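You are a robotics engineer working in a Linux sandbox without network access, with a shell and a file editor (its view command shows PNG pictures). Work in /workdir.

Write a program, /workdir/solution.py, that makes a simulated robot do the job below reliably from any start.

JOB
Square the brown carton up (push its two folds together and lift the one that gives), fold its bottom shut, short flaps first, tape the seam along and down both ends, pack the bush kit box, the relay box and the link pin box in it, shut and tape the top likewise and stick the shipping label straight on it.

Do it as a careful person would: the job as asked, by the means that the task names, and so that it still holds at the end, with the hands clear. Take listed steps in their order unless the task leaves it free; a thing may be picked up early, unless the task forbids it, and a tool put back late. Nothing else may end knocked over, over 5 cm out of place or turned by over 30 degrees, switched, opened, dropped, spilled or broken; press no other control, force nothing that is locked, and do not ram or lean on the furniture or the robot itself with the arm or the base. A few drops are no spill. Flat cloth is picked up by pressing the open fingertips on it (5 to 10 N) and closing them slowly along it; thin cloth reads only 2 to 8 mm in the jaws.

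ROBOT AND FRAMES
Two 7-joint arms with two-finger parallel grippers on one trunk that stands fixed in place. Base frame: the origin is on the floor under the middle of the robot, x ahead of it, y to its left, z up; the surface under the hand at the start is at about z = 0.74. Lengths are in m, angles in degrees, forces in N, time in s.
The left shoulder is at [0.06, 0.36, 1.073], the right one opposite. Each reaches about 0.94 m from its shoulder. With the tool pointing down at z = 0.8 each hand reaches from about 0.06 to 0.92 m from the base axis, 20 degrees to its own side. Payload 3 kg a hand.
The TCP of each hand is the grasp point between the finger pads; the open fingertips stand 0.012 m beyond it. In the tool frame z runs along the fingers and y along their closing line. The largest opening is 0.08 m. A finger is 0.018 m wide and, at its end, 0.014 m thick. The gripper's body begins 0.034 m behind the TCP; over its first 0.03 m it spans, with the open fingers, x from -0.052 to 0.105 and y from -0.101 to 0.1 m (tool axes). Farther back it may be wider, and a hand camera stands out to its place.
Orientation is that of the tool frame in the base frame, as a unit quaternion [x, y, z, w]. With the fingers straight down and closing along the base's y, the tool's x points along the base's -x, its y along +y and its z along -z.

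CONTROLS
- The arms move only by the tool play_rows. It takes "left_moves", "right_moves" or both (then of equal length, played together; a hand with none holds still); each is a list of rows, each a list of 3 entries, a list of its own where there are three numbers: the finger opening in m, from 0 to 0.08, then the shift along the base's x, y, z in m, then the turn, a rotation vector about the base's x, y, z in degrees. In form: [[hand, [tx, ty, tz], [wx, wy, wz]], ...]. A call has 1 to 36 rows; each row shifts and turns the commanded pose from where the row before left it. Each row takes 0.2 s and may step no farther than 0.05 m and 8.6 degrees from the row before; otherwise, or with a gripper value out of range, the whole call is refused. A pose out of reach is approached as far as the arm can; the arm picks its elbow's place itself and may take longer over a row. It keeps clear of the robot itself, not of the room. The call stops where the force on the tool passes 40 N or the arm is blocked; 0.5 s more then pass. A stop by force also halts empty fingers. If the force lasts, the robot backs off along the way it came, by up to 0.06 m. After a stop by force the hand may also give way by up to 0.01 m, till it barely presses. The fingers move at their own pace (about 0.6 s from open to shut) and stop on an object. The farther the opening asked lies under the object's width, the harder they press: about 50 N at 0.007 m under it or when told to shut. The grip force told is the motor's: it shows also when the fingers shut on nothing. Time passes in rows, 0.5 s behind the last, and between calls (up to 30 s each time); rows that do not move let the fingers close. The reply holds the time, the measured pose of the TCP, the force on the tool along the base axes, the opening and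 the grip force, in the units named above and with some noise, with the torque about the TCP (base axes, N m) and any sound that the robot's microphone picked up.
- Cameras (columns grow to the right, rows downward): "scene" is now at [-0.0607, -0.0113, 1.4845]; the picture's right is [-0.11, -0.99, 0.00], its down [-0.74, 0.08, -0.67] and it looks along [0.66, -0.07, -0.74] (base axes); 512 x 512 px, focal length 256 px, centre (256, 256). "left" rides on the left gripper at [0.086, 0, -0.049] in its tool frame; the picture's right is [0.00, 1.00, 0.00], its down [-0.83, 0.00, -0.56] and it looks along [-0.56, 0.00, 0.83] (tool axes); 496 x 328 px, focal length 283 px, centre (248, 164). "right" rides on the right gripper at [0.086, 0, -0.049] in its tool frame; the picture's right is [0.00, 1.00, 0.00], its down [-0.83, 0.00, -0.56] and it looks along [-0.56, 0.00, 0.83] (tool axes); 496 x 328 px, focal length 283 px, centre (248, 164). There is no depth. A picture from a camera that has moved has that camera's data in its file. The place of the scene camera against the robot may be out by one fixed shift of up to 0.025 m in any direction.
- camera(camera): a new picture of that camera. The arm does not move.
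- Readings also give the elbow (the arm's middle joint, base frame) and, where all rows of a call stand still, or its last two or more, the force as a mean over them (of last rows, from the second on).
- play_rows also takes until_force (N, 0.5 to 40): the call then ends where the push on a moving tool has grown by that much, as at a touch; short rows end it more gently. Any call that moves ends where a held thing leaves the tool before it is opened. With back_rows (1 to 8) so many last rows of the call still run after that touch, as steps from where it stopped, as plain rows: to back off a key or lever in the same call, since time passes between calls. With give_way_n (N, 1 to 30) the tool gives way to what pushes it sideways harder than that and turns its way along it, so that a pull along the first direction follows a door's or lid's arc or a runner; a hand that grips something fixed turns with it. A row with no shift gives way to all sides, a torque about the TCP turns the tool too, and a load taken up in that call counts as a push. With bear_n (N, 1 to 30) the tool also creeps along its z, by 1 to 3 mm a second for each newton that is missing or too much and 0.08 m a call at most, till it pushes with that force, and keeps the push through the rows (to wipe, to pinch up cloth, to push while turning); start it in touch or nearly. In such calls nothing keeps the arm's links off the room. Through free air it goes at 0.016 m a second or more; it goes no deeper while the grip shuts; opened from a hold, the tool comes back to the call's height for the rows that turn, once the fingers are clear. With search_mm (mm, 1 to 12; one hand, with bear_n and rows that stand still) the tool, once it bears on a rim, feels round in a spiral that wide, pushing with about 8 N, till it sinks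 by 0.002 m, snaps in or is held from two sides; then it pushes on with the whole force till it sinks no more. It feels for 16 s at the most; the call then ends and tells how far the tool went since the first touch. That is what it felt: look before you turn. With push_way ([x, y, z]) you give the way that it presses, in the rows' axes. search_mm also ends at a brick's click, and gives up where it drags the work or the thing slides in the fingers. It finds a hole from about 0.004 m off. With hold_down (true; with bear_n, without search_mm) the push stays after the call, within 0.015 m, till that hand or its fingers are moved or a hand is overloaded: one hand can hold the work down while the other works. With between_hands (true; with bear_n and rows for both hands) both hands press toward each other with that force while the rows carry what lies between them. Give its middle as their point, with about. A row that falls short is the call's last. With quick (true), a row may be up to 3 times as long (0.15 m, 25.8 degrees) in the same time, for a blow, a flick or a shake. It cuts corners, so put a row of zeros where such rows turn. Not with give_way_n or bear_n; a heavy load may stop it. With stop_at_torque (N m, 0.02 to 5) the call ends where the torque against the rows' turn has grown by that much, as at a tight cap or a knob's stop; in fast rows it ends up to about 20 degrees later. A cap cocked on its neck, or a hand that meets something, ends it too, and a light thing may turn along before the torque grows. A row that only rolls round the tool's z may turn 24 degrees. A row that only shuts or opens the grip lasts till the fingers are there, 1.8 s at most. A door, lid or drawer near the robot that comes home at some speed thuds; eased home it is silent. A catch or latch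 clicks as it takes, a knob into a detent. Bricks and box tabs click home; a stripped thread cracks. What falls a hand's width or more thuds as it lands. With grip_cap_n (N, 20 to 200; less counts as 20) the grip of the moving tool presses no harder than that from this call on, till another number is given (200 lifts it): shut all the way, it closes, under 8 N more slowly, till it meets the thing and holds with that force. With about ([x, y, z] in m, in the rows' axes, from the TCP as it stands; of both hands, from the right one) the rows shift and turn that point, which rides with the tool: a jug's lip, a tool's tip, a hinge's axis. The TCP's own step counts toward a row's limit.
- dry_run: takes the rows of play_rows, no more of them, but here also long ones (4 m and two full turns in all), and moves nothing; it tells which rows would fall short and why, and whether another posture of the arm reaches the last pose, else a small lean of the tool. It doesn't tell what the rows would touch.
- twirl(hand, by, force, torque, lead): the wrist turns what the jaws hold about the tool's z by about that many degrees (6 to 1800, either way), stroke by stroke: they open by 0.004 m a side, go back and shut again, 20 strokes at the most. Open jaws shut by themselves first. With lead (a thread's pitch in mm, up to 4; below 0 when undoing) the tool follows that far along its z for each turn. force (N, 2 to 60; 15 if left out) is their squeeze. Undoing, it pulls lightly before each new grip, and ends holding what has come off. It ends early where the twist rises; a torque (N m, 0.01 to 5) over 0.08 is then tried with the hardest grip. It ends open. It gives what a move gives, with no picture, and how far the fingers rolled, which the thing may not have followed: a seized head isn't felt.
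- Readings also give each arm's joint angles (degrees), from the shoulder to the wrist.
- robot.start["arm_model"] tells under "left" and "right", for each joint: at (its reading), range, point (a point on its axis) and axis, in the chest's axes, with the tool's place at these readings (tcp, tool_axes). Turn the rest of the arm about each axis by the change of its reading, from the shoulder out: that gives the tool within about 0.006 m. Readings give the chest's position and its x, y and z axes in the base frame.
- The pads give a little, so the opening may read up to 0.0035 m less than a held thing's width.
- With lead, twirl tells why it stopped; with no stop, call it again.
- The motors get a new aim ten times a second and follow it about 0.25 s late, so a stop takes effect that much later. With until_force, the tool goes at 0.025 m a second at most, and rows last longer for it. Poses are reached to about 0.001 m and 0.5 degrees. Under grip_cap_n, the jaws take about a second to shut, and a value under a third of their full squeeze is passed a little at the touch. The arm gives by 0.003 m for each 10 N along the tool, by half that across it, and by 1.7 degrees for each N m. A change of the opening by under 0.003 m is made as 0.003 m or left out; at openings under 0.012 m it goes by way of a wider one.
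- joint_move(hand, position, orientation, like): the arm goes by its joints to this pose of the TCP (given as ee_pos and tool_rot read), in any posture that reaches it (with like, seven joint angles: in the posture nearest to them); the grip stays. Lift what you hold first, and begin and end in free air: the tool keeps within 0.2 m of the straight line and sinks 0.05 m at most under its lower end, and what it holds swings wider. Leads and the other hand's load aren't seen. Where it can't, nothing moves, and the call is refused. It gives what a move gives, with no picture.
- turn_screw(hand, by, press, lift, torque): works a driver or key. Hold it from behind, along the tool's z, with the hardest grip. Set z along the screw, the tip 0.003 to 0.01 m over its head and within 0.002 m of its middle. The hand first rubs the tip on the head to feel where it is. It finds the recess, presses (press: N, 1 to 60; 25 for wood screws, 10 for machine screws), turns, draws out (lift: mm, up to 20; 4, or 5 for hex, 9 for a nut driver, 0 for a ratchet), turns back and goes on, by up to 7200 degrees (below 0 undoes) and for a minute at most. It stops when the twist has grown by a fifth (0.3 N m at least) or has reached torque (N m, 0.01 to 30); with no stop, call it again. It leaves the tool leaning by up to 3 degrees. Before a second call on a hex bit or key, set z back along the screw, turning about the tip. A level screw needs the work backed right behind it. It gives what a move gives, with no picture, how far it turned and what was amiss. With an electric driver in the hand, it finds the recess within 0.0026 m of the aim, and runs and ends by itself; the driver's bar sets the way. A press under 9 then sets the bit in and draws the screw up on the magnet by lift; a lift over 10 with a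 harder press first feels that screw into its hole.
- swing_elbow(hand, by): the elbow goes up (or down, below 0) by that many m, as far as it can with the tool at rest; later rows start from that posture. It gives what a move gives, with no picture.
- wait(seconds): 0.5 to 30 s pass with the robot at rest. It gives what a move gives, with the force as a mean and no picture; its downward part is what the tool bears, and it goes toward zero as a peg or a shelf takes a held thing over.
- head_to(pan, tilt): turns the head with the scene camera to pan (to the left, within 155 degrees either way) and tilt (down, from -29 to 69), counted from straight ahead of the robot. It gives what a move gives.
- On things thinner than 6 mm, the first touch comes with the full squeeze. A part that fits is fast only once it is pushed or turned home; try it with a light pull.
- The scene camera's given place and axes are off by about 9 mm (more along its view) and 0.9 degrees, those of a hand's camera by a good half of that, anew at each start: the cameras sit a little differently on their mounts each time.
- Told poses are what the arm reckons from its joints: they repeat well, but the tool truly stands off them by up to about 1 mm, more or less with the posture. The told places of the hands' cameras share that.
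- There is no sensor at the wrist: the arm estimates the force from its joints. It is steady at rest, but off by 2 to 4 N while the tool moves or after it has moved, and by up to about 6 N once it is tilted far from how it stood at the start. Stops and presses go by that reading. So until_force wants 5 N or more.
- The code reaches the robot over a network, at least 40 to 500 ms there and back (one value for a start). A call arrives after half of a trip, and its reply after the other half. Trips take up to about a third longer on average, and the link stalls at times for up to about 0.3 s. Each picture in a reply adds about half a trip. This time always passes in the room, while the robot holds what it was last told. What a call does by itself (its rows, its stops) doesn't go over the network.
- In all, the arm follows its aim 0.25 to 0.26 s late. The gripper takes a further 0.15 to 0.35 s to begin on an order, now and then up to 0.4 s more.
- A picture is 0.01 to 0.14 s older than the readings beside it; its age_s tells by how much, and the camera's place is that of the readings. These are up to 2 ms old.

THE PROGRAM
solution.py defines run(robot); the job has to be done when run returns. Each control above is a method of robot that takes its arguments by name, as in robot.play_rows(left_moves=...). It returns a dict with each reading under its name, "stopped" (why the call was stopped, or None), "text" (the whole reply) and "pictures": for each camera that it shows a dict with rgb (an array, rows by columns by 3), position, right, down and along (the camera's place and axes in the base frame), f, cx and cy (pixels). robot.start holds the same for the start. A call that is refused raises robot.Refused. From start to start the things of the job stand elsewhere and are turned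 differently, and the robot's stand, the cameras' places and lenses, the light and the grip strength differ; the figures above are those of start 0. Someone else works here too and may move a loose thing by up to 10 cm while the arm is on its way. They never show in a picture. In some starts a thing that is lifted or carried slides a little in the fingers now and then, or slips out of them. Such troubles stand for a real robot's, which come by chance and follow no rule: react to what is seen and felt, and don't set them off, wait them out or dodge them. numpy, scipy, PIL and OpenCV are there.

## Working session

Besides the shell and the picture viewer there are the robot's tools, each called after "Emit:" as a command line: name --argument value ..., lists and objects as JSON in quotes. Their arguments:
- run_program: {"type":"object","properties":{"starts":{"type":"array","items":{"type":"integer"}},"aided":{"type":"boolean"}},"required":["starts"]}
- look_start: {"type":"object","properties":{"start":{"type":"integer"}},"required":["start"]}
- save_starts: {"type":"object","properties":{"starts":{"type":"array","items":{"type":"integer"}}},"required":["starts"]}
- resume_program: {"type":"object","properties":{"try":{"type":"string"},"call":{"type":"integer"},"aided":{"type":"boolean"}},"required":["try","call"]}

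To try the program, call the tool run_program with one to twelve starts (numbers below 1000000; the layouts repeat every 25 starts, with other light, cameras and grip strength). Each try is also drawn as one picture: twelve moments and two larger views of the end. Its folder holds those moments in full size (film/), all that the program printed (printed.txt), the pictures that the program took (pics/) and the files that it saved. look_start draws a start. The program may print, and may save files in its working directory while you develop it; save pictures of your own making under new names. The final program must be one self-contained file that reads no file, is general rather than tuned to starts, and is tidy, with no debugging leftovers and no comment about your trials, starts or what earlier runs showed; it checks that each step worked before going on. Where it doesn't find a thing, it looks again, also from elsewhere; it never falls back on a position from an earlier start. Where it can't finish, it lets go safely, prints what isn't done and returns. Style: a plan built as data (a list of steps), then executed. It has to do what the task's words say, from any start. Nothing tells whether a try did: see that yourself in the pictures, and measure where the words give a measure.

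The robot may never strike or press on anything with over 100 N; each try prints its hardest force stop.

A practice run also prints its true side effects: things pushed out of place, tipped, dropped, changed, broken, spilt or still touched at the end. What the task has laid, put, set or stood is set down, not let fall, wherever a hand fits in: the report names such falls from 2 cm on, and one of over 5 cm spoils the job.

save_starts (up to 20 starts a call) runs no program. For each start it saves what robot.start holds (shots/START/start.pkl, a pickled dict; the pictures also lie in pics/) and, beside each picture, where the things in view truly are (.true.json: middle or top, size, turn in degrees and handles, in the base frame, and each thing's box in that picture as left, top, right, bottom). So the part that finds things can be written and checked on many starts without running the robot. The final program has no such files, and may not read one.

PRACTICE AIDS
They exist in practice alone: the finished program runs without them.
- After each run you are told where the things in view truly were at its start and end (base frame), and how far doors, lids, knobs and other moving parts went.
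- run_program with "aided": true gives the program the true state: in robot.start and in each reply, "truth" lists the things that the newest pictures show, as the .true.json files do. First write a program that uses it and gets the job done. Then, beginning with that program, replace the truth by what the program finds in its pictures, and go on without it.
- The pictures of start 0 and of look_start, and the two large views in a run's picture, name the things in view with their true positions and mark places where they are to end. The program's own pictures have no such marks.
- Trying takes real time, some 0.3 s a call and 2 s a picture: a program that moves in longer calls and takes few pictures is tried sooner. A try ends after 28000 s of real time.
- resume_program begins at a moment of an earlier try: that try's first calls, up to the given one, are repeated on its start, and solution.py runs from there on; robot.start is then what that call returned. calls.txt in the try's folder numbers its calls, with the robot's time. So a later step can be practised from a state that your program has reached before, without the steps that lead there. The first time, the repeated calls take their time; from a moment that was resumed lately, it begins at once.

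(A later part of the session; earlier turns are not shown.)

```bash
cd /workdir; cat main/d_poses.py; cat main/dev.py; cat tools/B
```

```text
# ---------------------------------------------------------------------------------------------
# Hand poses for the work on the carton
# ---------------------------------------------------------------------------------------------

# The height of the upper long flaps' hinges while the carton stands upside down, and upright.
HINGES = {"bottom": TABLE + 0.1775, "top": TABLE + 0.1035}

# The height at which the hands hold the carton when it first stands.
STANDING = TABLE + 0.133

# The seam's heading for taping and labelling, at which both arms reach well.
TAPING = 25.0

# Joint angles near those that each kind of work needs.
POSTURES = {
    "end on": {"left": (2, 10, -9, 111, 73, 96, -93), "right": (5, 10, -2, 112, 77, 88, -91)},
    "long flaps": {"left": (-12, 16, 26, 123, 60, 45, -124), "right": (20, 45, 0, 70, 30, 70, -60)},
    "turning": {"left": (20, 25, -10, 115, 80, 45, -120), "right": (10, 55, 5, 60, 40, 80, -110)},
    "holding": {"right": (0, 55, 48, 72, -45, 50, 25)},
    "label": {"left": (0, 45, 0, 60, 0, 100, -150), "right": (10, 48, -2, 85, 80, 9, 4)},
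}

# Stages of opening the flat carton: the angle between its two lower walls, how far the longer
# one is lifted, the squeeze, the left and right tool's tilt, and how far the push has moved
# from the fingers' sides to their tips. The carton is sheared past square, as it springs back.
OPENING = [(2, 0, -15, 0, 0, 0), (2, 0, 6, 0, 0, 0), (2, 0, 28, 0, 0, 0), (6, 0, 28, 0, 0, 0),
           (12, 0, 20, 0, 0, 0), (25, 0, 12, 0, 0, 0), (40, 6, 9, 3, 3, 0), (55, 16, 8, 8, 10, 0),
           (70, 27, 7, 12, 16, 0), (90, 34, 7, 20, 22, 0), (105, 39, 7, 32, 32, 0),
           (120, 42, 7, 48, 48, 0.3), (135, 43, 8, 65, 65, 0.7), (135, 43, 12, 80, 80, 1)]


def opening_pose(flat, hand, stage):
    """Fingers on one fold of the flat carton, pushing it toward the other fold."""
    angle, lift, squeeze, left_tilt, right_tilt, tips = stage
    along = way(flat.yaw)
    knee = middle(flat, 0.003) + along * 0.035 - way(flat.yaw + 90) * 0.008
    short = along * cos(angle - lift) + UP * sin(angle - lift)
    left = knee + 0.22 * (UP * sin(lift) - along * cos(lift)) + 0.006 * tips * short
    right = knee + (0.15 - 0.006 * tips) * short
    push = unit(right - left) * squeeze / 1700
    if hand == "left":
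        fold, R, depth = left + push, tool(flat.yaw, left_tilt), 0.0105
    else:
        fold, R, depth = right - push, tool(flat.yaw + 180, right_tilt), 0.0052
    return Pose(fold + R @ vec(0.009 * (1 - tips), 0, -depth * (1 - tips) - 0.014 * tips), R, 0.04)


def standing_pose(flat, hand, point, roll, apart=0.0):
    """The hand while the opened carton is carried to a point and rolled onto its top flaps."""
    left, right = (opening_pose(flat, side, OPENING[-1]).p for side in HANDS)
    frame = turn(UP, (-90 - flat.yaw) * roll / 90) @ turn(way(flat.yaw), -roll)
    offset = ((left - right) / 2 - way(flat.yaw) * apart) * SIDE[hand]
    R = tool(flat.yaw + 90 - 90 * SIDE[hand], 80 + 10 * min(roll / 45, 1))
    return Pose(point + frame @ offset, frame @ R, 0.04)


def end_on_pose(carton, hand, lower, upper, depth):
    """Fingers that reach in over one end of a carton whose seam runs from right to left.

    The two fingers are given as (inward, upward) from the hinge of the near long flap.
    """
    inward, across = -SIDE[hand] * way(carton.yaw), way(carton.yaw - 90)
    pointing = inward * cos(15) - UP * sin(15)
    hinge = (middle(carton) - way(carton.yaw - 90 - carton.skew) * 0.0755
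             + inward * (depth - 0.11))
    first, second = (hinge + across * a + UP * b + inward * (b - lower[1]) * sin(15) / cos(15)
                     for a, b in (lower, upper))
    R = axes(unit(np.cross(first - second, pointing)) * SIDE[hand], pointing)
    opening = np.clip(np.linalg.norm(second - first) - FINGER_THICKNESS, 0, WIDE_OPEN)
    return Pose((first + second) / 2 - R[:, 2] * 0.006, R, opening)


def flap_pose(carton, hand, angle, radius=0.06, tilt=55, inside=False):
    """Fingertips on the hand's long flap, with that flap folded in by `angle` from upright."""
    heading = carton.yaw - 90 * SIDE[hand]
    inward = way(heading)
    normal = (UP * sin(angle) - inward * cos(angle)) * (-1 if inside else 1)
    point = (middle(carton) - inward * 0.076 + normal * 0.002
             + (inward * sin(angle) + UP * cos(angle)) * radius)
    return fingertips_at(point, tool(heading, tilt), 0.06 if inside else WIDE_OPEN, normal)


def on_top(carton, along, across=0.0, height=0.0):
    """A point over the shut flaps, counted from the middle of the seam."""
    return middle(carton, 0.001 + height) + way(carton.yaw) * along + way(carton.yaw + 90) * across


def pressing_pose(point, heading, tilt, grip):
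    return fingertips_at(point, tool(heading, tilt), grip, UP)


# The right hand presses both long flaps down and turns aside to make room for the gun:
# its heading from the seam's, its tilt, its height over the shut flaps and its opening.
HOLDING = [(0, 20, 0.075, 0.08), (0, 20, 0.03, 0.08), (0, 20, 0.015, 0.06), (0, 20, 0.005, 0.04),
           (0, 20, -0.002, 0.025), (30, 25, -0.002, 0.025), (55, 28, -0.002, 0.04),
           (76, 30, -0.002, 0.06), (76, 45, -0.003, 0.06), (72, 45, -0.003, 0.054)]

# The way of the gun's roller: along the seam, over the shut flaps, and the gun's lean.
STROKE = {
    "near end": [(-0.135, -0.066, -15), (-0.12, -0.066, -15), (-0.12, -0.004, -15),
                 (-0.116, 0.006, -15), (-0.112, 0.013, -15), (-0.108, 0.02, -15),
                 (-0.1, 0.02, -15), (-0.099, 0.013, -15), (-0.085, 0.012, -15)],
    "seam": [(-0.03, 0.012, 0), (0.03, 0.012, 15), (0.08, 0.012, 35)],
    "far end": [(0.11, 0.012, 48), (0.117, 0.009, 48), (0.121, 0.003, 48), (0.121, -0.005, 48),
                (0.121, -0.069, 48)],
    "cut": [(0.121, -0.069, 40), (0.1266, -0.069, 26)],
}


def taping_pose(carton, along, height, lean, slip=0.0):
    """The hand that holds the gun with its roller there, leaning forward by `lean`."""
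    ahead = way(carton.yaw)
    nose = -UP * cos(lean) - ahead * sin(lean)
    gun = axes(nose, way(carton.yaw + 90))
    return Pose(on_top(carton, along, 0, height) + gun @ (GUN_GRIP - GUN_ROLLER) - nose * slip,
                gun @ tool(0))


def clamping_pose(hand, point, yaw, roll, tilt, press):
    """Fingertips on one long wall, opposite those of the other hand, rolled about their line."""
    frame = turn(UP, yaw) @ turn(LEFT, roll)
    R = tool(-90 * SIDE[hand], 90 - tilt)
    wall = HALF_WIDTH - press + FINGER_HALF_WIDTH * abs(sin(tilt))
    return Pose(point + frame @ (LEFT * SIDE[hand] * wall - R[:, 2] * FINGER_TIP), frame @ R, 0.07)


def label_pose(point, heading, pitch, grip=None):
    """Fingertips at a point, one over the other, pointing along the heading and down."""
    R = axes(way(heading + 90), way(heading) * cos(pitch) - UP * sin(pitch))
    return fingertips_at(point, R, grip)


def lowest_poses(x, y):
    """The poses that come closest to other things, when the carton is worked on at this place."""
    def upright(yaw):
        return Carton(x, y, yaw, HINGES["top"])

    poses = [taping_pose(upright(TAPING), 0.14, -0.069, lean)._replace(grip=0.02)
             for lean in (48, 30)]
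    for hand in HANDS:
        poses += [standing_pose(Place(x, y, -90), hand, vec(x, y, STANDING), 90, 0.075),
                  end_on_pose(upright(90), hand, (0.058, 0.02), (-0.006, 0.06), -0.05),
                  end_on_pose(upright(90), hand, (0.058, 0.005), (-0.023, 0.052), 0.024),
                  flap_pose(upright(0), hand, -65, tilt=40),
                  flap_pose(upright(TAPING), hand, -25),
                  clamping_pose(hand, vec(x + 0.045, y, TABLE + 0.085), 0, 180, -14, -0.03),
                  clamping_pose(hand, vec(x - 0.04, y, TABLE + 0.15), TAPING, 0, 12, -0.03)]
    return poses


# How a box is held: the camera's heading from the box's own, how far the fingers swing toward
# the camera and sideways, how far along the box they are and how deep their tips reach.
Grasp = namedtuple("Grasp", "side tilt roll shift depth")


def box_pose(name, place, grasp):
    length, width, height = BOX_SIZES[name]
    heading, skew = place.yaw + grasp.side, wrap(grasp.side, 90)
    span = width if abs(wrap(grasp.side, 180)) < 45 else length
    R = turn(way(heading), grasp.roll) @ tool(heading, grasp.tilt, 1)
    point = middle(place, height + FINGER_TIP - grasp.depth) + way(heading - skew) * grasp.shift
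    return Pose(point, R, min(span + 0.022 + 0.03 * abs(sin(skew)), WIDE_OPEN))


def box_grasps(name, place, hand):
    """The ways to take a box, each with a measure of how awkward it is; the plainest first."""
    length = BOX_SIZES[name][0]
    found = []
    for side, skew, tilt, roll, shift, depth in block(
            range(0, 360, 90 if length < 0.06 else 180), (0, -25, 25), (0, -20, 20, -35, 35, 48),
            (0, -15, 15), (0, -0.2, 0.2, -0.33, 0.33), (0.022, 0.016)):
        swing = abs(wrap(SIDE[hand] * (place.yaw + side + skew) - 115))
        if swing < 150 and abs(shift) * length < length / 2 - 0.012:
            cost = (swing / 60 + side % 180 / 30 + abs(skew) / 6 + abs(tilt) / 15 + abs(roll) / 4
                    + abs(shift) * 6 - depth * 200)
            found.append((cost, Grasp(side + skew, tilt, roll, shift * length, depth)))
    return sorted(found)


# ======================= development harness (not part of the final program) ==================
import pickle, time, base64, traceback, zlib
_log = open('log.txt', 'w', buffering=1)
def print(*a): _log.write(' '.join(str(x) for x in a) + '\n')
def r3(v, k=3): return str(np.round(np.asarray(v, float), k).tolist()).replace(' ', '')
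def ri(v): return str(np.round(np.asarray(v, float)).astype(int).tolist()).replace(' ', '')
SHOTS = []
class Spy:
    def __init__(s, robot, n=0):
        s.robot = robot; s.start = robot.start; s.Refused = robot.Refused; s.n = n; s.truth = {}; s.last = dict(robot.start); s.verbose = s.trace = False
    def __getattr__(s, name):
        if name.startswith('__'): raise AttributeError(name)
        def call(**kw):
            try: rep = getattr(s.robot, name)(**kw)
            except s.Refused as e:
                print('   REFUSED', name, str(e)[:80]); raise
            finally: s.n += 1
            s.last.update(rep)
            if name == 'camera':
                t = rep.get('truth') or []; t = t['things'] if isinstance(t, dict) else t
                s.truth.update({x['name']: x for x in t}); c = kw['camera']; p = dict(rep['pictures'][c])
                p['rgb'] = cv2.imencode('.png', p['rgb'])[1]
                SHOTS.append(dict(n=s.n, camera=c, picture=p, opening=rep.get(c + '_grip_width'), truth={x['name']: x for x in t}, step=STEP[0], hand=[s.last.get(c + k) for k in ('_ee_pos', '_tool_rot')]))
            snd = [l[7:].strip() for l in rep['text'].split('\n') if l.startswith('heard')]
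            if snd and (s.verbose or not all(x == 'rip' for x in snd)): print('   #%d heard' % s.n, *snd)
            if rep['stopped'] and 'as was asked' not in rep['stopped']: print('   #%d STOP' % s.n, rep['stopped'][:90], ri(s.last['left_wrist_force']), ri(s.last['right_wrist_force']))
            for k in rep:
                if 'out of reach' in k: print('   #%d FAR' % s.n, k[:5], str(rep[k])[:60], ri(s.last[k.split()[0] + '_joint angles']))
            if s.verbose and name != 'camera': print('   #%d' % s.n, name[:4], *['%s %s F%s g%.3f q%s' % (h[0], r3(s.last[h + '_ee_pos']), ri(s.last[h + '_wrist_force']), s.last[h + '_grip_width'], ri(s.last[h + '_joint angles'])) for h in HANDS if h + '_moves' in kw or kw.get('hand') == h])
            return rep
        return call
STEP = ['']; SPY = [None]
def true_place(name):
    T = SPY[0].truth
    if name == 'flat carton':
        t = T.get('brown carton inside')
        if t: u, a = way(t['yaw']), way(t['yaw'] + 90); p = vec(*t['top']) + 0.075 * u + 0.045 * a; return p[0], p[1], t['yaw']
    t = T.get({'tape gun': 'red tape gun', 'label': 'shipping label'}.get(name, name))
    if t and 'centre' in t: return t['centre'][0], t['centre'][1], t['yaw'] + 90 * (name in ('label', 'relay box'))
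def true_carton():
    T = SPY[0].truth; o = []
    t = T.get('brown carton inside')
    if t: o.append('%s %d' % (r3(t['top']), t['yaw']))
    for k in ('bottom', 'top'):
        o.append(k[0] + ':' + ','.join('%d' % T[n]['now'] if n in T else '-' for n in ('brown carton %s %s flap' % (w, k) for w in ('front', 'back', 'left', 'right'))))
    if 'brown carton left wall' in T: o.append('w%d' % T['brown carton left wall']['now'])
    return ' '.join(o)
_fit = fit
def fit(views, thing, guess, doubt, *a, **kw):
    place, share = _fit(views, thing, guess, doubt, *a, **kw)
    name = next((n for n, t in THINGS.items() if t is thing), '?'); t = true_place(name) if SPY[0] else None
    if name == 'carton': print('   fit carton', r3(place[:2], 4), '%.1f z%.3f' % place[2:4], ri(place[4:]), 'q%.2f' % share, '| true', true_carton())
    else: print('   fit', name, r3(place[:2]), '%.1f' % place.yaw, 'q%.2f' % share, 'err %.1f %.1f %.1f' % ((place.x - t[0]) * 1e3, (place.y - t[1]) * 1e3, wrap(place.yaw - t[2], thing.period)) if t else '')
    return place, share
_move = Arms.move
def traced_move(self, paths, *a, **kw):
    if not SPY[0] or not SPY[0].trace or 'until_force' in kw or 'bear_n' in kw: return _move(self, paths, *a, **kw)
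    for goals in zip(*paths.values()):
        _move(self, {h: [g] for h, g in zip(paths, goals)}, *a, **kw)
        if kw.get('step', 1) <= 0.02:
            self.robot.camera(camera='scene'); print('   #%d' % SPY[0].n, *['%s%s' % (h[0], ri(self.force(h))) for h in paths], true_carton())
    return False
Arms.move = traced_move
def save_shots(): pickle.dump(SHOTS, open('shots.pkl', 'wb'))

def pack_state(job):
    sc = job.scene
    return dict(aim={h: tuple(p) for h, p in job.arms.aim.items()}, job={k: v for k, v in vars(job).items() if k not in ('arms', 'scene', 'put_back')},
                scene={k: v for k, v in vars(sc).items() if k not in ('arms', 'cameras', 'views', 'places', 'carton')}, places={k: tuple(v) for k, v in sc.places.items()},
                carton=sc.carton and tuple(sc.carton), cams={k: (c.mount, c.table) for k, c in sc.cameras.items()})
def unpack_state(job, st):
    sc = job.scene; job.arms.aim = {h: Pose(*p) for h, p in st['aim'].items()}; vars(job).update(st['job']); vars(sc).update(st['scene'])
    sc.places = {k: Place(*v) for k, v in st['places'].items()}; sc.carton = st['carton'] and Carton(*st['carton'])
    for k, (m, t) in st['cams'].items(): sc.cameras[k].mount, sc.cameras[k].table = m, t
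def run(robot):
    st = pickle.loads(base64.b64decode(STATE)) if STATE else None
    SPY[0] = robot = Spy(robot, st['n'] if st else 0); job = Job(robot); t0 = time.time()
    if st: unpack_state(job, st)
    try:
        for i, step in enumerate(PLAN):
            if i < (st['step'] if st else 0) or i in SKIP: continue
            if i > LAST: break
            pickle.dump({**pack_state(job), 'n': robot.n, 'step': i}, open('state%d.pkl' % i, 'wb')); STEP[0] = step.goal; robot.verbose = i in VERBOSE; robot.trace = i in TRACE
            print('[%d] %s #%d t%.0f real %.0f' % (i, step.goal, robot.n, robot.last['clock'], time.time() - t0))
            for attempt in range(TRIES):
                try: step.action(job, *step.arguments); break
                except Trouble as e:
                    print('   TROUBLE #%d' % robot.n, e, '@', ','.join('%s:%d' % (f.name, f.lineno) for f in traceback.extract_tb(e.__traceback__)[1:3]))
                    if attempt == TRIES - 1: raise SystemExit
                    job.recover()
            if i == 0: print('   site', r3(job.site[:2]), 'table', r3([job.scene.near, job.scene.left, job.scene.right]), r3(job.scene.board))
        else: print('DONE')
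        pickle.dump({**pack_state(job), 'n': robot.n, 'step': i + (i <= LAST)}, open('state%d.pkl' % (i + (i <= LAST)), 'wb'))
    except SystemExit: pass
    except Exception: print(traceback.format_exc()[-700:])
    print('end #%d t%.0f real %.0f' % (robot.n, robot.last['clock'], time.time() - t0)); save_shots()
#!/usr/bin/env python
"""B [last=N] [v=1,2] [tries=N] [from=RUN:STEP] [skip=..] [extra=file]: builds the development solution.py"""
import sys,base64,pickle,ast,glob
o=dict(a.split('=') for a in sys.argv[1:]); st=None
if 'from' in o:
    r,k=o['from'].split(':'); d=glob.glob(f'/workdir/runs/{r}*')[0]; raw=open(f'{d}/state{k}.pkl','rb').read(); st=base64.b64encode(raw)
    print('resume',d.split('/')[-1],'call',pickle.loads(raw)['n'],'| calls.txt:',open(d+'/calls.txt').read().strip().split('\n')[-1][:60])
src=''.join(open(f'/workdir/main/{f}.py').read() for f in('a_base','b_vision','c_scene','d_poses','e_job','dev'))
src+=f"\nSTATE={st!r}\nLAST={o.get('last',99)}\nVERBOSE=[{o.get('v','')}]\nTRACE=[{o.get('t','')}]\nSKIP=[{o.get('skip','')}]\nTRIES={o.get('tries',1)}\n"+(open(o['extra']).read() if 'extra' in o else '')
ast.parse(src); open('/workdir/solution.py','w').write(src)
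```

```bash
cd /workdir; cat main/e_job.py
```

```text
# ---------------------------------------------------------------------------------------------
# The steps of the job
# ---------------------------------------------------------------------------------------------

BOX_GRIP = 25
FLAP_GRIP = 50
GUN_GRIP_FORCE = 200
CARRY_HEIGHT = 0.1
CLAMP = 0.007
LABEL_ACROSS = -0.036

# The held end of the label on its way down: along the seam, over the top, and the fingers' pitch.
LAYING = [(-0.022, 0.075, 35), (-0.022, 0.06, 35), (-0.027, 0.045, 38), (-0.03, 0.03, 42),
          (-0.033, 0.018, 45)]

# Which hand packs a box, how it holds it, how far beyond the seam it goes, and what lies under it.
Packing = namedtuple("Packing", "hand grasp across support")
PACKING = {"relay box": Packing("left", Grasp(0, 30, 0, -0.018, 0.013), 0.0495, 0.0),
           "bush kit box": Packing("right", Grasp(0, 30, 0, -0.002, 0.013), 0.026, 0.0),
           "link pin box": Packing("left", Grasp(0, 0, 0, 0, 0.013), -0.02, 0.036)}


class Job:
    """One method for each step; each looks before it acts and checks what it has done."""

    def __init__(self, robot):
        self.arms = Arms(robot)
        self.scene = Scene(self.arms)
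        self.site = None
        self.put_back = {}

    # ----- Making room ---------------------------------------------------------------------------

    def survey(self):
        """Find everything, and choose the spot where the carton is worked on."""
        scene = self.scene
        scene.survey()
        fixed = scene.obstacles("flat carton", *BOX_SIZES)
        nearest = max(scene.near + 0.1, 0.63)
        sites = block(nearest + np.arange(5) * 0.01, np.arange(-0.04, 0.13, 0.01), (TABLE,))
        self.site = max(sites, key=lambda site: min(clearance(lowest_poses(*site[:2]), fixed), 0.02)
                        - 0.1 * np.hypot(site[0] - 0.67, site[1] - 0.04))

    def choose_grasp(self, name):
        """The plainest grasp that the arm reaches with the hand clear of all else, or None."""
        place, obstacles = self.scene.locate(name), self.scene.obstacles(name)
        hand = PACKING[name].hand
        best, least = None, np.inf
        for cost, grasp in box_grasps(name, place, hand):
            if cost > least:
                break
            pose = box_pose(name, place, grasp)
            room = min(clearance([pose, raised(pose, 0.04)], obstacles),
                       hand_points(pose)[:, 2].min() - TABLE + 0.005, 0.01)
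            cost += (0.01 - room) * 1500
            if room > 0 and cost < least and all(self.arms.posture(hand, raised(pose, up))[1] > 6
                                                 for up in (0, CARRY_HEIGHT)):
                best, least = grasp, cost
        return best

    def free_spot(self, name, hand):
        """A place at the hand's side of the table, out of the way of the work."""
        scene, side = self.scene, SIDE[hand]
        obstacles = scene.obstacles(name)

        def merit(place):
            if not scene.on_table(place.x, place.y, 0.06):
                return -9
            hands = [box_pose(name, place, grasp) for grasp in
                     (Grasp(0, 0, 0, 0, 0.022), PACKING[name].grasp._replace(side=180))]
            room = min(clearance(hands, obstacles), gap(rim_of(name, place), obstacles) - 0.03)
            return (8 * min(room, 0.02) + min(abs(place.y - self.site[1]), 0.54)
                    - 0.3 * abs(place.x - 0.66) - 0.05 * abs(place.y))

        spots = block(np.arange(0.58, 0.82, 0.02), side * np.arange(0.3, 0.69, 0.015))
        return max((Place(x, y, 90 * side) for x, y in spots), key=merit)

    def pick_up(self, hand, pose, width, force, like=None):
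        """Go down round a thing, feeling for anything in the way, and grip it."""
        arms = self.arms
        arms.reach(hand, raised(pose, 0.055), like)
        require(not arms.go(hand, pose, step=0.01, until_force=9), "the fingers met something")
        self.put_back[hand] = pose
        require(abs(arms.grasp(hand, force) - width) < 0.015, "the grip is not as expected")

    def set_down(self, hand, pose, step=0.005):
        """Lower what the hand holds until it is borne, and let go; gives how high that was."""
        arms = self.arms
        arms.go(hand, raised(pose, -0.006)._replace(grip=None), step=step, until_force=6)
        return arms.measured(hand).p[2] - pose.p[2]

    def let_go(self, hand, wider=0.022, up=0.07):
        arms = self.arms
        arms.go(hand, Pose(grip=min(arms.opening(hand) + wider, WIDE_OPEN)))
        self.put_back.pop(hand, None)
        arms.go(hand, raised(arms.aim[hand], up), step=0.025)

    def set_aside(self, name):
        """Move a box to the side, turned the way in which it will go into the carton."""
        arms, scene = self.arms, self.scene
        hand, grasp = PACKING[name].hand, self.choose_grasp(name)
        arms.rest(other(hand))
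        scene.inspect(name, hand, scene.places[name].yaw + grasp.side if grasp else 180)
        grasp, spot = self.choose_grasp(name), self.free_spot(name, hand)
        require(grasp is not None, f"there is no room to take the {name}")
        taking = box_pose(name, scene.places[name], grasp)
        self.pick_up(hand, taking, taking.grip - 0.027, BOX_GRIP)
        spot = spot._replace(yaw=spot.yaw - wrap(grasp.side, 180) * (abs(wrap(grasp.side, 180)) > 45))
        setting = box_pose(name, spot, grasp._replace(side=wrap(grasp.side, 180), roll=grasp.roll / 2))
        lifted = raised(taking, CARRY_HEIGHT)
        drawn = lifted._replace(p=np.minimum(lifted.p, (0.8, 9, 9)))
        arms.go(hand, *(pose._replace(grip=None) for pose in (
            lifted, drawn, raised(setting, CARRY_HEIGHT), raised(setting, 0.02))), step=0.03)
        self.put_back[hand] = setting
        require(arms.opening(hand) > 0.02, f"the {name} has slipped out")
        self.set_down(hand, setting)
        scene.places[name] = spot
        self.let_go(hand)

    def clear_boxes(self):
        """Set aside the boxes that lie near the work, as far as they can be got at."""
        for name in BOX_SIZES:
            near = abs(self.scene.locate(name).y - self.site[1]) < 0.44
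            if near and self.choose_grasp(name):
                self.set_aside(name)

    # ----- Squaring the carton up ----------------------------------------------------------------

    def opening_room(self, flat, obstacles):
        return clearance([opening_pose(flat, hand, stage) for hand in HANDS
                          for stage in OPENING[:1] + OPENING[6::2]], obstacles)

    def slide_flat(self):
        """Slide the flat carton, under two fingertips, to where both folds can be got at."""
        arms, scene, name = self.arms, self.scene, "flat carton"
        obstacles = scene.obstacles(name)
        boxes = scene.obstacles(name, "tape gun", "label")[len(scene.obstacles(*THINGS)):]
        arms.rest("right")
        for slides_left in (3, 2, 1, 0):
            flat = scene.inspect(name, "left")
            lying = min(gap(rim_of(name, flat), obstacles), 0.005)

            def merit(goal):
                rims = [rim_of(name, Place(*values)) for values in np.linspace(flat, goal, 5)[1:]]
                return (min(self.opening_room(goal, obstacles), 0.02)
                        + min(gap(np.vstack(rims), obstacles) - lying, 0)
                        + 0.3 * min(gap(rims[-1], boxes), 0.05)
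                        - 0.03 * np.linalg.norm(middle(goal) - middle(flat)))

            spots = block(np.arange(scene.near + 0.1, 0.76, 0.015), np.arange(-0.16, 0.17, 0.015))
            goal = max((flat._replace(x=x, y=y) for x, y in spots), key=merit)
            if merit(flat) > merit(goal) - 0.006 or not slides_left:
                break
            arms.reach("left", pressing_pose(middle(flat, 0.035), flat.yaw, 0, 0.07))
            arms.go("left", raised(arms.aim["left"], -0.03), step=0.005, until_force=8)
            arms.go("left", Pose(arms.aim["left"].p + middle(goal) - middle(flat)), step=0.008,
                    least=4, bear_n=12)
            arms.take_up(["left"])
            arms.go("left", raised(arms.aim["left"], 0.05))
            scene.places[name] = goal
        require(self.opening_room(flat, obstacles) > -0.003, "there is no room to open the carton")

    def square_up(self):
        """Push the folds together, follow the one that rises, and stand the carton bottom up."""
        arms, scene = self.arms, self.scene
        flat = scene.places["flat carton"]
        for hand in HANDS:
            arms.travel(hand, opening_pose(flat, hand, OPENING[0]))
        arms.both(lambda hand: [raised(opening_pose(flat, hand, OPENING[0]), 0.03)])
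        require(not arms.both(lambda hand: [opening_pose(flat, hand, OPENING[0])], step=0.01,
                              until_force=12), "the fingers met something")
        arms.both(lambda hand: [opening_pose(flat, hand, stage) for stage in OPENING[1:]], least=4)
        lifted = (arms.aim["left"].p + arms.aim["right"].p) / 2 + UP * 0.06
        high, standing = vec(*self.site[:2], lifted[2]), vec(*self.site[:2], STANDING)
        carried = [(lifted, 0), ((lifted + high) / 2, 45), (high, 90), (standing + UP * 0.012, 90)]
        arms.both(lambda hand: [standing_pose(flat, hand, *stage) for stage in carried], spin=6)
        arms.both(lambda hand: [standing_pose(flat, hand, standing, 90)], step=0.004)
        arms.both(lambda hand: [standing_pose(flat, hand, standing, 90, 0.075),
                                standing_pose(flat, hand, standing + UP * 0.05, 90, 0.11)],
                  step=0.01)
        del scene.places["flat carton"]
        scene.carton = Carton(*self.site[:2], 53, HINGES["bottom"], -9)
        carton = scene.inspect_carton()
        require(abs(carton.skew) < 20, "the carton is not square")

    # ----- Folding -------------------------------------------------------------------------------

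    def swivel(self, yaw):
        """Pinch the upright long flap and slide the carton round until its seam has this heading.

        The flap that is pinched is the one on the right of the seam.
        """
        arms, scene = self.arms, self.scene

        def pinching(carton):
            point = middle(carton, 0.054) + way(carton.yaw - 90 - carton.skew) * 0.0765
            return Pose(point, tool(carton.yaw, 0, 1))

        for _ in range(3):
            carton = scene.carton
            goal = carton._replace(x=self.site[0], y=self.site[1], yaw=yaw)
            if np.linalg.norm(middle(carton) - middle(goal)) < 0.015 and abs(carton.yaw - yaw) < 6:
                return
            arms.rest("right")
            arms.reach("left", raised(pinching(carton), 0.06)._replace(grip=0.05))
            arms.go("left", pinching(carton), step=0.02)
            require(0.001 < arms.grasp("left", FLAP_GRIP) < 0.008, "the flap is not in the fingers")
            arms.go("left", *(raised(pinching(Carton(*values)), 0.001)
                              for values in np.linspace(carton, goal, 10)[1:]))
            self.let_go("left", 0.04)
            scene.inspect_carton(x=goal.x, y=goal.y, yaw=yaw)
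        raise Trouble("the carton does not slide into place")

    def fold_short_flaps(self):
        """Press both short flaps down from the ends, and fold one long flap over them."""
        arms, scene = self.arms, self.scene
        carton = scene.carton
        inner = 0.058 - np.clip(-FLAP * sin(carton.left) - 0.008, 0, 0.013)

        def level(height, depth):
            return (inner, height), (inner - 0.081, height + 0.047), depth

        def folding(angle, height=0.004, depth=0.024):
            return (inner, height), (0.058 * sin(angle) - 0.011 * cos(angle),
                                     0.058 * cos(angle) + 0.011 * sin(angle)), depth

        def through(*stages, **options):
            arms.both(lambda hand: [end_on_pose(carton, hand, *stage) for stage in stages],
                      **options)

        for hand in HANDS:
            arms.travel(hand, end_on_pose(carton, hand, *level(0.13, -0.06)),
                        POSTURES["end on"][hand])
        through(level(0.13, -0.06), level(0.055, -0.025), step=0.03)
        through(level(0.05, 0.012), level(0.032, 0.024), level(0.005, 0.024), step=0.008, ramp=True)
        through(*(folding(angle) for angle in (0, 20, 40, 58, 70, 45, 20)), folding(20, 0.02),
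                step=0.008, spin=3, ramp=True)
        through(folding(20, 0.02, -0.06), step=0.02)
        carton = scene.inspect_carton(left=32, right=0, short=85)
        require(carton.left > 15 and carton.short > 50, "the short flaps have sprung back")

    def fold_long_flaps(self):
        """Fold the left flap while the right hand backs the carton, and then the right flap."""
        arms, scene = self.arms, self.scene
        carton = scene.carton

        def through(*stages, **options):
            arms.both(lambda hand: [flap_pose(carton, hand, *stage[hand == "right"])
                                    for stage in stages], **options)

        for hand in HANDS:
            arms.travel(hand, flap_pose(carton, hand, -40), POSTURES["long flaps"][hand])
        through(((-40, 0.09), (-40, 0.09)), ((0, 0.06), (-40, 0.03, 40)))
        through(((carton.left - 8,), (0, 0.004, 40)), ((50,), (0, 0.004, 40)),
                ((68, 0.055), (0, 0.004, 40)), ((68, 0.055), (-12, 0.06, 48)),
                ((68, 0.055), (25,)), ((68, 0.055), (50, 0.055)), ((75, 0.05), (72, 0.05)),
                ((92, 0.05), (92, 0.05)), step=0.008)
        arms.both(lambda hand: [raised(arms.aim[hand], 0.08)], step=0.02)
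        carton = scene.inspect_carton(left=42, right=42, short=85)
        require(min(carton.left, carton.right) > 28, "the long flaps have sprung back")

    # ----- Taping --------------------------------------------------------------------------------

    def take_gun(self):
        arms = self.arms
        arms.rest("right")
        gun = self.scene.inspect("tape gun", "left")
        pose = Pose(middle(gun) + orientation(gun) @ GUN_GRIP, tool(gun.yaw), 0.06)
        self.pick_up("left", pose, 0.02, GUN_GRIP_FORCE)
        arms.go("left", raised(arms.aim["left"], 0.03), step=0.01)
        arms.rise("left")

    def return_gun(self):
        arms, pose = self.arms, self.put_back["left"]._replace(grip=None)
        arms.go("left", raised(pose, 0.3), raised(pose, 0.025))
        self.set_down("left", pose)
        self.let_go("left", 0.04)

    def tape(self):
        """Hold the flaps shut and run the gun up one end, along the seam and down the other."""
        arms, carton = self.arms, self.scene.carton
        aside = way(carton.yaw + 90)

        def clear(along, height, lean, by):
            pose = taping_pose(carton, along, height, lean)
            return pose._replace(p=pose.p + aside * by)

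        def roll(part):
            arms.go("left", *(taping_pose(carton, *stage) for stage in STROKE[part]), step=0.005,
                    spin=2.5)

        self.take_gun()
        arms.go("left", clear(-0.16, 0.1, -10, 0.15))
        holding = [pressing_pose(on_top(carton, 0.05, 0, height), carton.yaw + heading, tilt, grip)
                   for heading, tilt, height, grip in HOLDING]
        arms.reach("right", holding[0], POSTURES["holding"]["right"])
        arms.go("right", *holding[1:], step=0.005, spin=5, ramp=True)
        arms.go("left", clear(-0.165, 0.03, -12, 0.05), clear(-0.15, -0.066, -15, 0))
        arms.heard = ""
        roll("near end")
        behind = pressing_pose(on_top(carton, -0.02, -0.045, -0.004), carton.yaw + 80, 45, 0.06)
        arms.go("right", raised(arms.aim["right"], 0.02), step=0.005)
        arms.go("right", Pose(arms.aim["right"].p + UP * 0.01 - aside * 0.1, behind.R))
        roll("seam")
        arms.go("right", raised(behind, 0.034))
        arms.go("right", behind, step=0.01)
        roll("far end")
        roll("cut")
        require("rip" in arms.heard, "no tape came off the roll")
        require("snap" in arms.heard, "the tape is not cut")
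        arms.go("left", taping_pose(carton, 0.15, -0.065, 26), step=0.008)
        arms.go("left", taping_pose(carton, 0.155, 0.04, 26), step=0.025)
        arms.go("right", raised(behind, 0.05))
        arms.rest("right")
        arms.go("left", clear(0.05, 0.1, 0, 0.08))
        self.return_gun()
        carton = self.scene.inspect_carton(left=90, right=90, short=90)
        require(min(carton.left, carton.right) > 80, "the tape does not hold the flaps")

    # ----- Turning over and packing --------------------------------------------------------------

    def turn_over(self):
        """Clamp the carton between the hands and tip it forward, a quarter turn at a time."""
        arms, scene = self.arms, self.scene
        carton, (x, y, _) = scene.carton, self.site
        half_height = (carton.z + CARD / 2 - TABLE) / 2

        def clamp(*stages, **options):
            arms.both(lambda hand: [clamping_pose(hand, *stage) for stage in stages], **options)

        def tip(offset, halves, roll, tilts):
            stages = []
            for angle in range(0, 91, 15):
                height = halves[0] * sin(angle) + halves[1] * cos(angle) + 0.015
                point = vec(x, y, TABLE + height) + turn(LEFT, angle) @ offset
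                stages.append((point, 0, roll + angle, np.interp(angle, (0, 90), tilts), CLAMP))
            clamp(*stages, step=0.02, spin=6)
            clamp((point - UP * 0.015, 0, roll + 90, tilts[1], CLAMP),
                  (point - UP * 0.015, 0, roll + 90, tilts[1], -0.008), step=0.004)
            return point - UP * 0.015

        first = on_top(carton, -0.045, 0, -0.028)
        for hand in HANDS:
            arms.travel(hand, clamping_pose(hand, first, carton.yaw, 0, 30, -0.04),
                        POSTURES["turning"][hand])
        clamp((first + UP * 0.08, carton.yaw, 0, 20, -0.03), (first, carton.yaw, 0, 12, -0.015))
        clamp((first, carton.yaw, 0, 12, CLAMP), (first + UP * 0.015, carton.yaw, 0, 12, CLAMP),
              step=0.005)
        require(self.clamped(), "the carton is not between the hands")
        offset = vec(-0.045, 0, first[2] - TABLE - half_height)
        point = tip(offset, (HALF_LENGTH, half_height), 0, (12, 0))
        second = vec(x + 0.004, y, point[2])
        clamp((second, 0, 90, 0, -0.008), step=0.02)
        clamp((second, 0, 90, 0, CLAMP), step=0.005)
        point = tip(vec(0.004, 0, 0.045), (half_height, HALF_LENGTH), 90, (0, -14))
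        clamp((point + UP * 0.02, 0, 180, -14, -0.03), (point + UP * 0.2, 0, 180, -14, -0.08))
        scene.carton = Carton(x, y, 0, HINGES["top"])
        scene.inspect_carton()

    def clamped(self):
        return (self.arms.force("left") - self.arms.force("right"))[1] > 10

    def spread_flaps(self):
        """Bend both long flaps out, so that a hand fits in between them."""
        arms, scene = self.arms, self.scene
        carton = scene.carton

        def inside(hand, angle):
            return flap_pose(carton, hand, angle, 0.058, 20, inside=True)

        start = {"left": max(carton.left, 0) + 10, "right": max(carton.right, 0) + 10}
        for hand in HANDS:
            arms.travel(hand, inside(hand, start[hand]), POSTURES["long flaps"][hand])
        arms.both(lambda hand: [raised(inside(hand, start[hand]), 0.04), inside(hand, start[hand])],
                  step=0.025)
        arms.both(lambda hand: [inside(hand, angle)
                                for angle in (-15, -30, -45, -60, -80, -100, -80, -60, -40)],
                  step=0.01)
        arms.both(lambda hand: [raised(arms.aim[hand], 0.1)], step=0.03)
        carton = scene.inspect_carton(left=-30, right=-30)
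        require(max(carton.left, carton.right) < -15, "the long flaps have sprung back")

    def packing_grasp(self, name):
        """The grasp for lowering a box into the carton, or None if it lies badly for that."""
        hand, grasp = PACKING[name][:2]
        place = self.scene.places[name]
        grasp = grasp._replace(side=180 * round((-90 * SIDE[hand] - place.yaw) / 180))
        pose = box_pose(name, place, grasp)
        fits = (abs(wrap(place.yaw - 90, 180)) < 45 and self.arms.can_reach(hand, pose)
                and clearance([pose], self.scene.obstacles(name)) > 0.004)
        return grasp if fits else None

    def pack(self, name):
        """Lower a box to its place in the middle of the carton, lying across it."""
        arms, scene = self.arms, self.scene
        hand, _, across, support = PACKING[name]
        arms.rest(other(hand))
        for moves_left in (2, 1, 0):
            place = scene.inspect(name, hand, -90 * SIDE[hand])
            grasp = self.packing_grasp(name)
            if grasp:
                break
            require(moves_left, f"the {name} lies badly")
            self.set_aside(name)
        carton = scene.carton
        heading = carton.yaw - 90 * SIDE[hand]
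        goal = Place(*(middle(carton) + way(heading) * across)[:2], heading - grasp.side,
                     TABLE + 2 * CARD + support)
        taking, setting = (box_pose(name, spot, grasp) for spot in (place, goal))
        self.pick_up(hand, taking, BOX_SIZES[name][1], BOX_GRIP)
        arms.go(hand, *(Pose(vec(*pose.p[:2], 0.98), pose.R) for pose in (taking, setting)))
        scene.snap(hand)
        arms.go(hand, raised(setting, 0.1)._replace(grip=None), step=0.02)
        self.put_back[hand] = setting
        require(abs(self.set_down(hand, setting)) < 0.008, f"the {name} does not go down")
        del scene.places[name]
        self.let_go(hand, 0.012, 0.2)
        scene.snap(hand)

    def raise_flaps(self):
        """Push the spread long flaps back up."""
        arms, scene = self.arms, self.scene
        carton = scene.carton

        def outside(hand, angle):
            return flap_pose(carton, hand, angle, tilt=42)

        for hand in HANDS:
            arms.travel(hand, outside(hand, -65), POSTURES["long flaps"][hand])
        arms.both(lambda hand: [outside(hand, -65)])
        arms.both(lambda hand: [outside(hand, angle) for angle in (-45, -25, -5, 10, -10, -25)],
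                  step=0.01)
        arms.both(lambda hand: [raised(arms.aim[hand], 0.06)])
        carton = scene.inspect_carton(yaw=carton.yaw + 180, left=-7, right=-7)
        require(min(carton.left, carton.right) > -20, "the long flaps have sprung back")

    # ----- Labelling -----------------------------------------------------------------------------

    def take_label(self):
        arms = self.arms
        arms.rest("left")
        label = self.scene.inspect("label", "right")

        def at(along, height, grip=None):
            return label_pose(middle(label, height) + way(label.yaw) * (along - 0.042), label.yaw,
                              45, grip)

        arms.reach("right", at(-0.05, 0.03, 0.03), POSTURES["label"]["right"])
        arms.go("right", at(-0.04, 0.006), at(0, 0.006), step=0.008)
        arms.grasp("right", FLAP_GRIP)
        arms.go("right", at(-0.02, 0.011), at(-0.05, 0.021), at(-0.1, 0.036), at(-0.11, 0.086),
                step=0.005)
        self.scene.snap("right")

    def stick_label(self):
        """Lay the label on the top beside the tape, far end first, and press it down all along."""
        arms, scene = self.arms, self.scene
        carton = scene.carton

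        def laying(along, height, pitch, grip=None):
            return label_pose(on_top(carton, along, LABEL_ACROSS, height), carton.yaw, pitch, grip)

        def pressing(along, height):
            return pressing_pose(on_top(carton, along, LABEL_ACROSS, height), carton.yaw + 180, 15,
                                 0.025)

        self.take_label()
        arms.go("right", raised(arms.aim["right"], 0.08), laying(-0.02, 0.11, 45))
        scene.snap("right")
        arms.go("right", *(laying(*stage) for stage in LAYING), step=0.005, spin=3)
        arms.reach("left", pressing(0.05, 0.03), POSTURES["label"]["left"])
        arms.go("left", pressing(0.05, -0.004), step=0.005)
        arms.go("right", Pose(grip=0.012))
        arms.go("right", laying(-0.07, 0.02, 45), laying(-0.1, 0.04, 45), step=0.005)
        arms.rest("right")
        for along in (0.025, 0, -0.02, -0.038):
            arms.go("left", raised(arms.aim["left"], 0.016), pressing(along, 0.012),
                    pressing(along, -0.004), step=0.006)
        arms.go("left", pressing(-0.038, 0.05))
        scene.view_of("left", on_top(carton, 0, LABEL_ACROSS), 120, 0.24)

    def recover(self):
        """Set down whatever is held, and bring both hands to rest."""
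        arms = self.arms
        for hand in HANDS:
            if hand in self.put_back:
                self.let_go(hand)
        arms.rest(*HANDS)


# ---------------------------------------------------------------------------------------------
# The plan
# ---------------------------------------------------------------------------------------------

Step = namedtuple("Step", "goal action arguments", defaults=((),))


def closing(face):
    return [
        Step("turn the carton's ends to the hands", Job.swivel, (90,)),
        Step(f"fold the short {face} flaps", Job.fold_short_flaps),
        Step("turn the carton for taping", Job.swivel, (TAPING,)),
        Step(f"fold the long {face} flaps", Job.fold_long_flaps),
        Step(f"tape the {face}", Job.tape),
    ]


PLAN = [
    Step("find the things", Job.survey),
    Step("move the boxes out of the way", Job.clear_boxes),
    Step("make room round the flat carton", Job.slide_flat),
    Step("move the boxes that it hemmed in", Job.clear_boxes),
    Step("square the carton up", Job.square_up),
    *closing("bottom"),
    Step("turn the carton over", Job.turn_over),
    Step("spread the top flaps", Job.spread_flaps),
    *(Step(f"pack the {name}", Job.pack, (name,)) for name in PACKING),
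    Step("raise the top flaps", Job.raise_flaps),
    *closing("top"),
    Step("stick the label on", Job.stick_label),
]
```

```bash
cd /workdir; cat main/c_scene.py; ls runs/*/leaf.png runs/*/gun*.png
```

```text
# ---------------------------------------------------------------------------------------------
# Finding things
# ---------------------------------------------------------------------------------------------

CARTON_DOUBT = dict(x=0.03, y=0.03, yaw=15, skew=6, left=20, right=20, short=20)


def vantage(target, side, distance, slant=32):
    """The hand pose whose camera sees the target from that side, `slant` off the vertical."""
    R = tool(side + 180, slant - 32)
    eye = target + distance * (way(side) * sin(slant) + UP * cos(slant))
    return Pose(eye - R @ CAMERA_AT, R, WIDE_OPEN)


def blocks_of(name, place):
    return [Obstacle(*(middle(place) + way(place.yaw) * x + way(place.yaw + 90) * y)[:2],
                     place.yaw, half_x, half_y, TABLE + height)
            for x, y, half_x, half_y, height in THINGS[name].blocks]


def rim_of(name, place):
    """Points round the foot of a thing."""
    ring = np.array([(a, b, 0) for a, b, _ in block(*[np.linspace(-1, 1, 9)] * 2, (0,))
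                     if max(abs(a), abs(b)) == 1])
    return np.vstack([vec(item.x, item.y, TABLE)
                      + ring * (item.half_x, item.half_y, 0) @ turn(UP, item.yaw).T
                      for item in blocks_of(name, place)])


class Scene:
    """Looks for the things on the table and keeps track of where they are."""

    def __init__(self, arms):
        self.arms = arms
        self.cameras = {name: Camera(name) for name in ("scene",) + HANDS}
        self.places = {}
        self.carton = None
        self.views = []
        self.near, self.left, self.right = 0.45, 0.8, -0.8
        self.board = (1.1, -0.3, 0.3)

    def snap(self, name):
        picture = self.arms.call("camera", camera=name)["pictures"][name]
        opening = self.arms.opening(name) if name in HANDS else None
        return View(self.cameras[name], picture, opening)

    def overview(self):
        self.arms.rest(*HANDS)
        return self.snap("scene")

    def view_of(self, hand, target, side, distance, slant=32):
        """A picture of the target from that side, or from a flatter angle where it is far off."""
        poses = [vantage(target, side, distance, slant + more) for more in (0, 12, 24)]
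        poses.append(vantage(target, 180, distance, slant + 24))
        self.arms.reach(hand, next((p for p in poses if self.arms.can_reach(hand, p)), poses[-1]))
        return self.snap(hand)

    def on_table(self, x, y, margin=0.0):
        return self.near + margin < x < 1.1 and self.right + margin < y < self.left - margin

    def obstacles(self, *ignored):
        foot, low, high = self.board
        found = [Obstacle(foot + 0.1 + 0.4 * height, (low + high) / 2, 0, 0.1, (high - low) / 2,
                          TABLE + height + 0.04) for height in np.arange(0, 0.26, 0.04)]
        for name, place in self.places.items():
            if name not in ignored:
                found += blocks_of(name, place)
        return found

    def spot(self, name, view, around=None):
        """Where the thing seems to be in one picture, or None."""
        def allowed(x, y):
            close = around is None or np.hypot(x - around.x, y - around.y) < 0.16
            return close and self.on_table(x, y, -0.03)

        guess = self.carton if name == "carton" else Place(0, 0, 0, THINGS[name].foot)
        place = sketch(view, name, guess, allowed)
        usual = {"flat carton": -90, "carton": guess.yaw}.get(name, 0)
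        return place and place._replace(yaw=wrap(place.yaw, THINGS[name].period, usual))

    def search(self, name):
        """Find a thing roughly: with the head camera, or else from over parts of the table."""
        place = self.spot(name, self.overview())
        for hand in HANDS:
            for y in (0.1, 0.35, 0.55):
                if place is None:
                    target = vec(0.76, y * SIDE[hand], TABLE)
                    place = self.spot(name, self.view_of(hand, target, 180, 0.48))
            self.arms.rest(hand)
        require(place is not None, f"the {name} is not to be seen")
        return place

    def locate(self, name):
        """Where the thing was last seen; it is searched for if it has been lost."""
        if name not in self.places:
            self.places[name] = self.search(name)
        return self.places[name]

    def inspect(self, name, hand, side=180):
        """Measure a thing from close by; look elsewhere if it is no longer where it was."""
        thing = THINGS[name]
        for _ in range(4):
            known = self.places.pop(name, None) or self.search(name)
            view = self.view_of(hand, middle(known, thing.height), side, thing.distance)
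            place = self.spot(name, view, known)
            if place is None:
                continue
            place, share = fit([view], thing, place, dict(x=0.02, y=0.02, yaw=15))
            if share > 0.5:
                self.places[name] = place
                if np.hypot(place.x - known.x, place.y - known.y) < 0.04:
                    return place
        raise Trouble(f"the {name} cannot be made out")

    def inspect_carton(self, **expected):
        """Measure the squared-up carton and its flaps, from both sides."""
        thing = THINGS["carton"]
        self.carton = self.carton._replace(**expected)
        for attempt in range(3):
            guess = self.search("carton") if attempt else self.carton
            self.arms.rise(*HANDS)
            self.views = [self.view_of(hand, middle(guess, thing.height), 125 * SIDE[hand],
                                       thing.distance, 36) for hand in HANDS]
            carton, share = fit(self.views, thing, guess, CARTON_DOUBT)
            if share > 0.45:
                self.carton = carton
                return carton
        raise Trouble("the carton cannot be made out")

    def calibrate(self):
        """Learn how the three cameras sit, from the flat carton's outline in several pictures."""
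        name, doubt = "flat carton", dict(x=0.05, y=0.05, yaw=15)
        flat = self.search(name)
        views = [self.snap("scene")]
        views += [self.view_of(hand, middle(flat), 90 * SIDE[hand], 0.52) for hand in HANDS]
        flat, _ = fit(views, THINGS[name], self.spot(name, views[1]) or flat, doubt, True)
        for hand in reversed(HANDS):
            self.arms.rest(other(hand))
            corner = middle(flat) - way(flat.yaw) * 0.15 * SIDE[hand] - way(flat.yaw + 90) * 0.09
            views += [self.view_of(hand, corner, side * SIDE[hand], 0.24) for side in (180, 20)]
        flat, share = fit(views, THINGS[name], flat, doubt, True)
        require(share > 0.75, "the flat carton's outline is unclear")
        self.places[name] = flat

    def survey(self):
        """Find the table's edges, the leaflet's board and all the things of the job."""
        self.arms.call("head_to", pan=0, tilt=42)
        self.calibrate()
        view = self.overview()
        self.near, self.left, self.right = table_edges(view)
        self.board = board_foot(view)
        for name in (*BOX_SIZES, "tape gun", "label"):
            place = self.spot(name, view) or self.search(name)
            doubt = dict(x=0.005, y=0.005, yaw=8)
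            self.places[name] = fit([view], THINGS[name], place, doubt, reaches=(3, 2))[0]
        self.inspect("label", "right")
        self.arms.rest("right")
runs/003_start0/gun0.png
runs/003_start0/gun1.png
runs/003_start0/gun2.png
runs/050_start0/leaf.png
```

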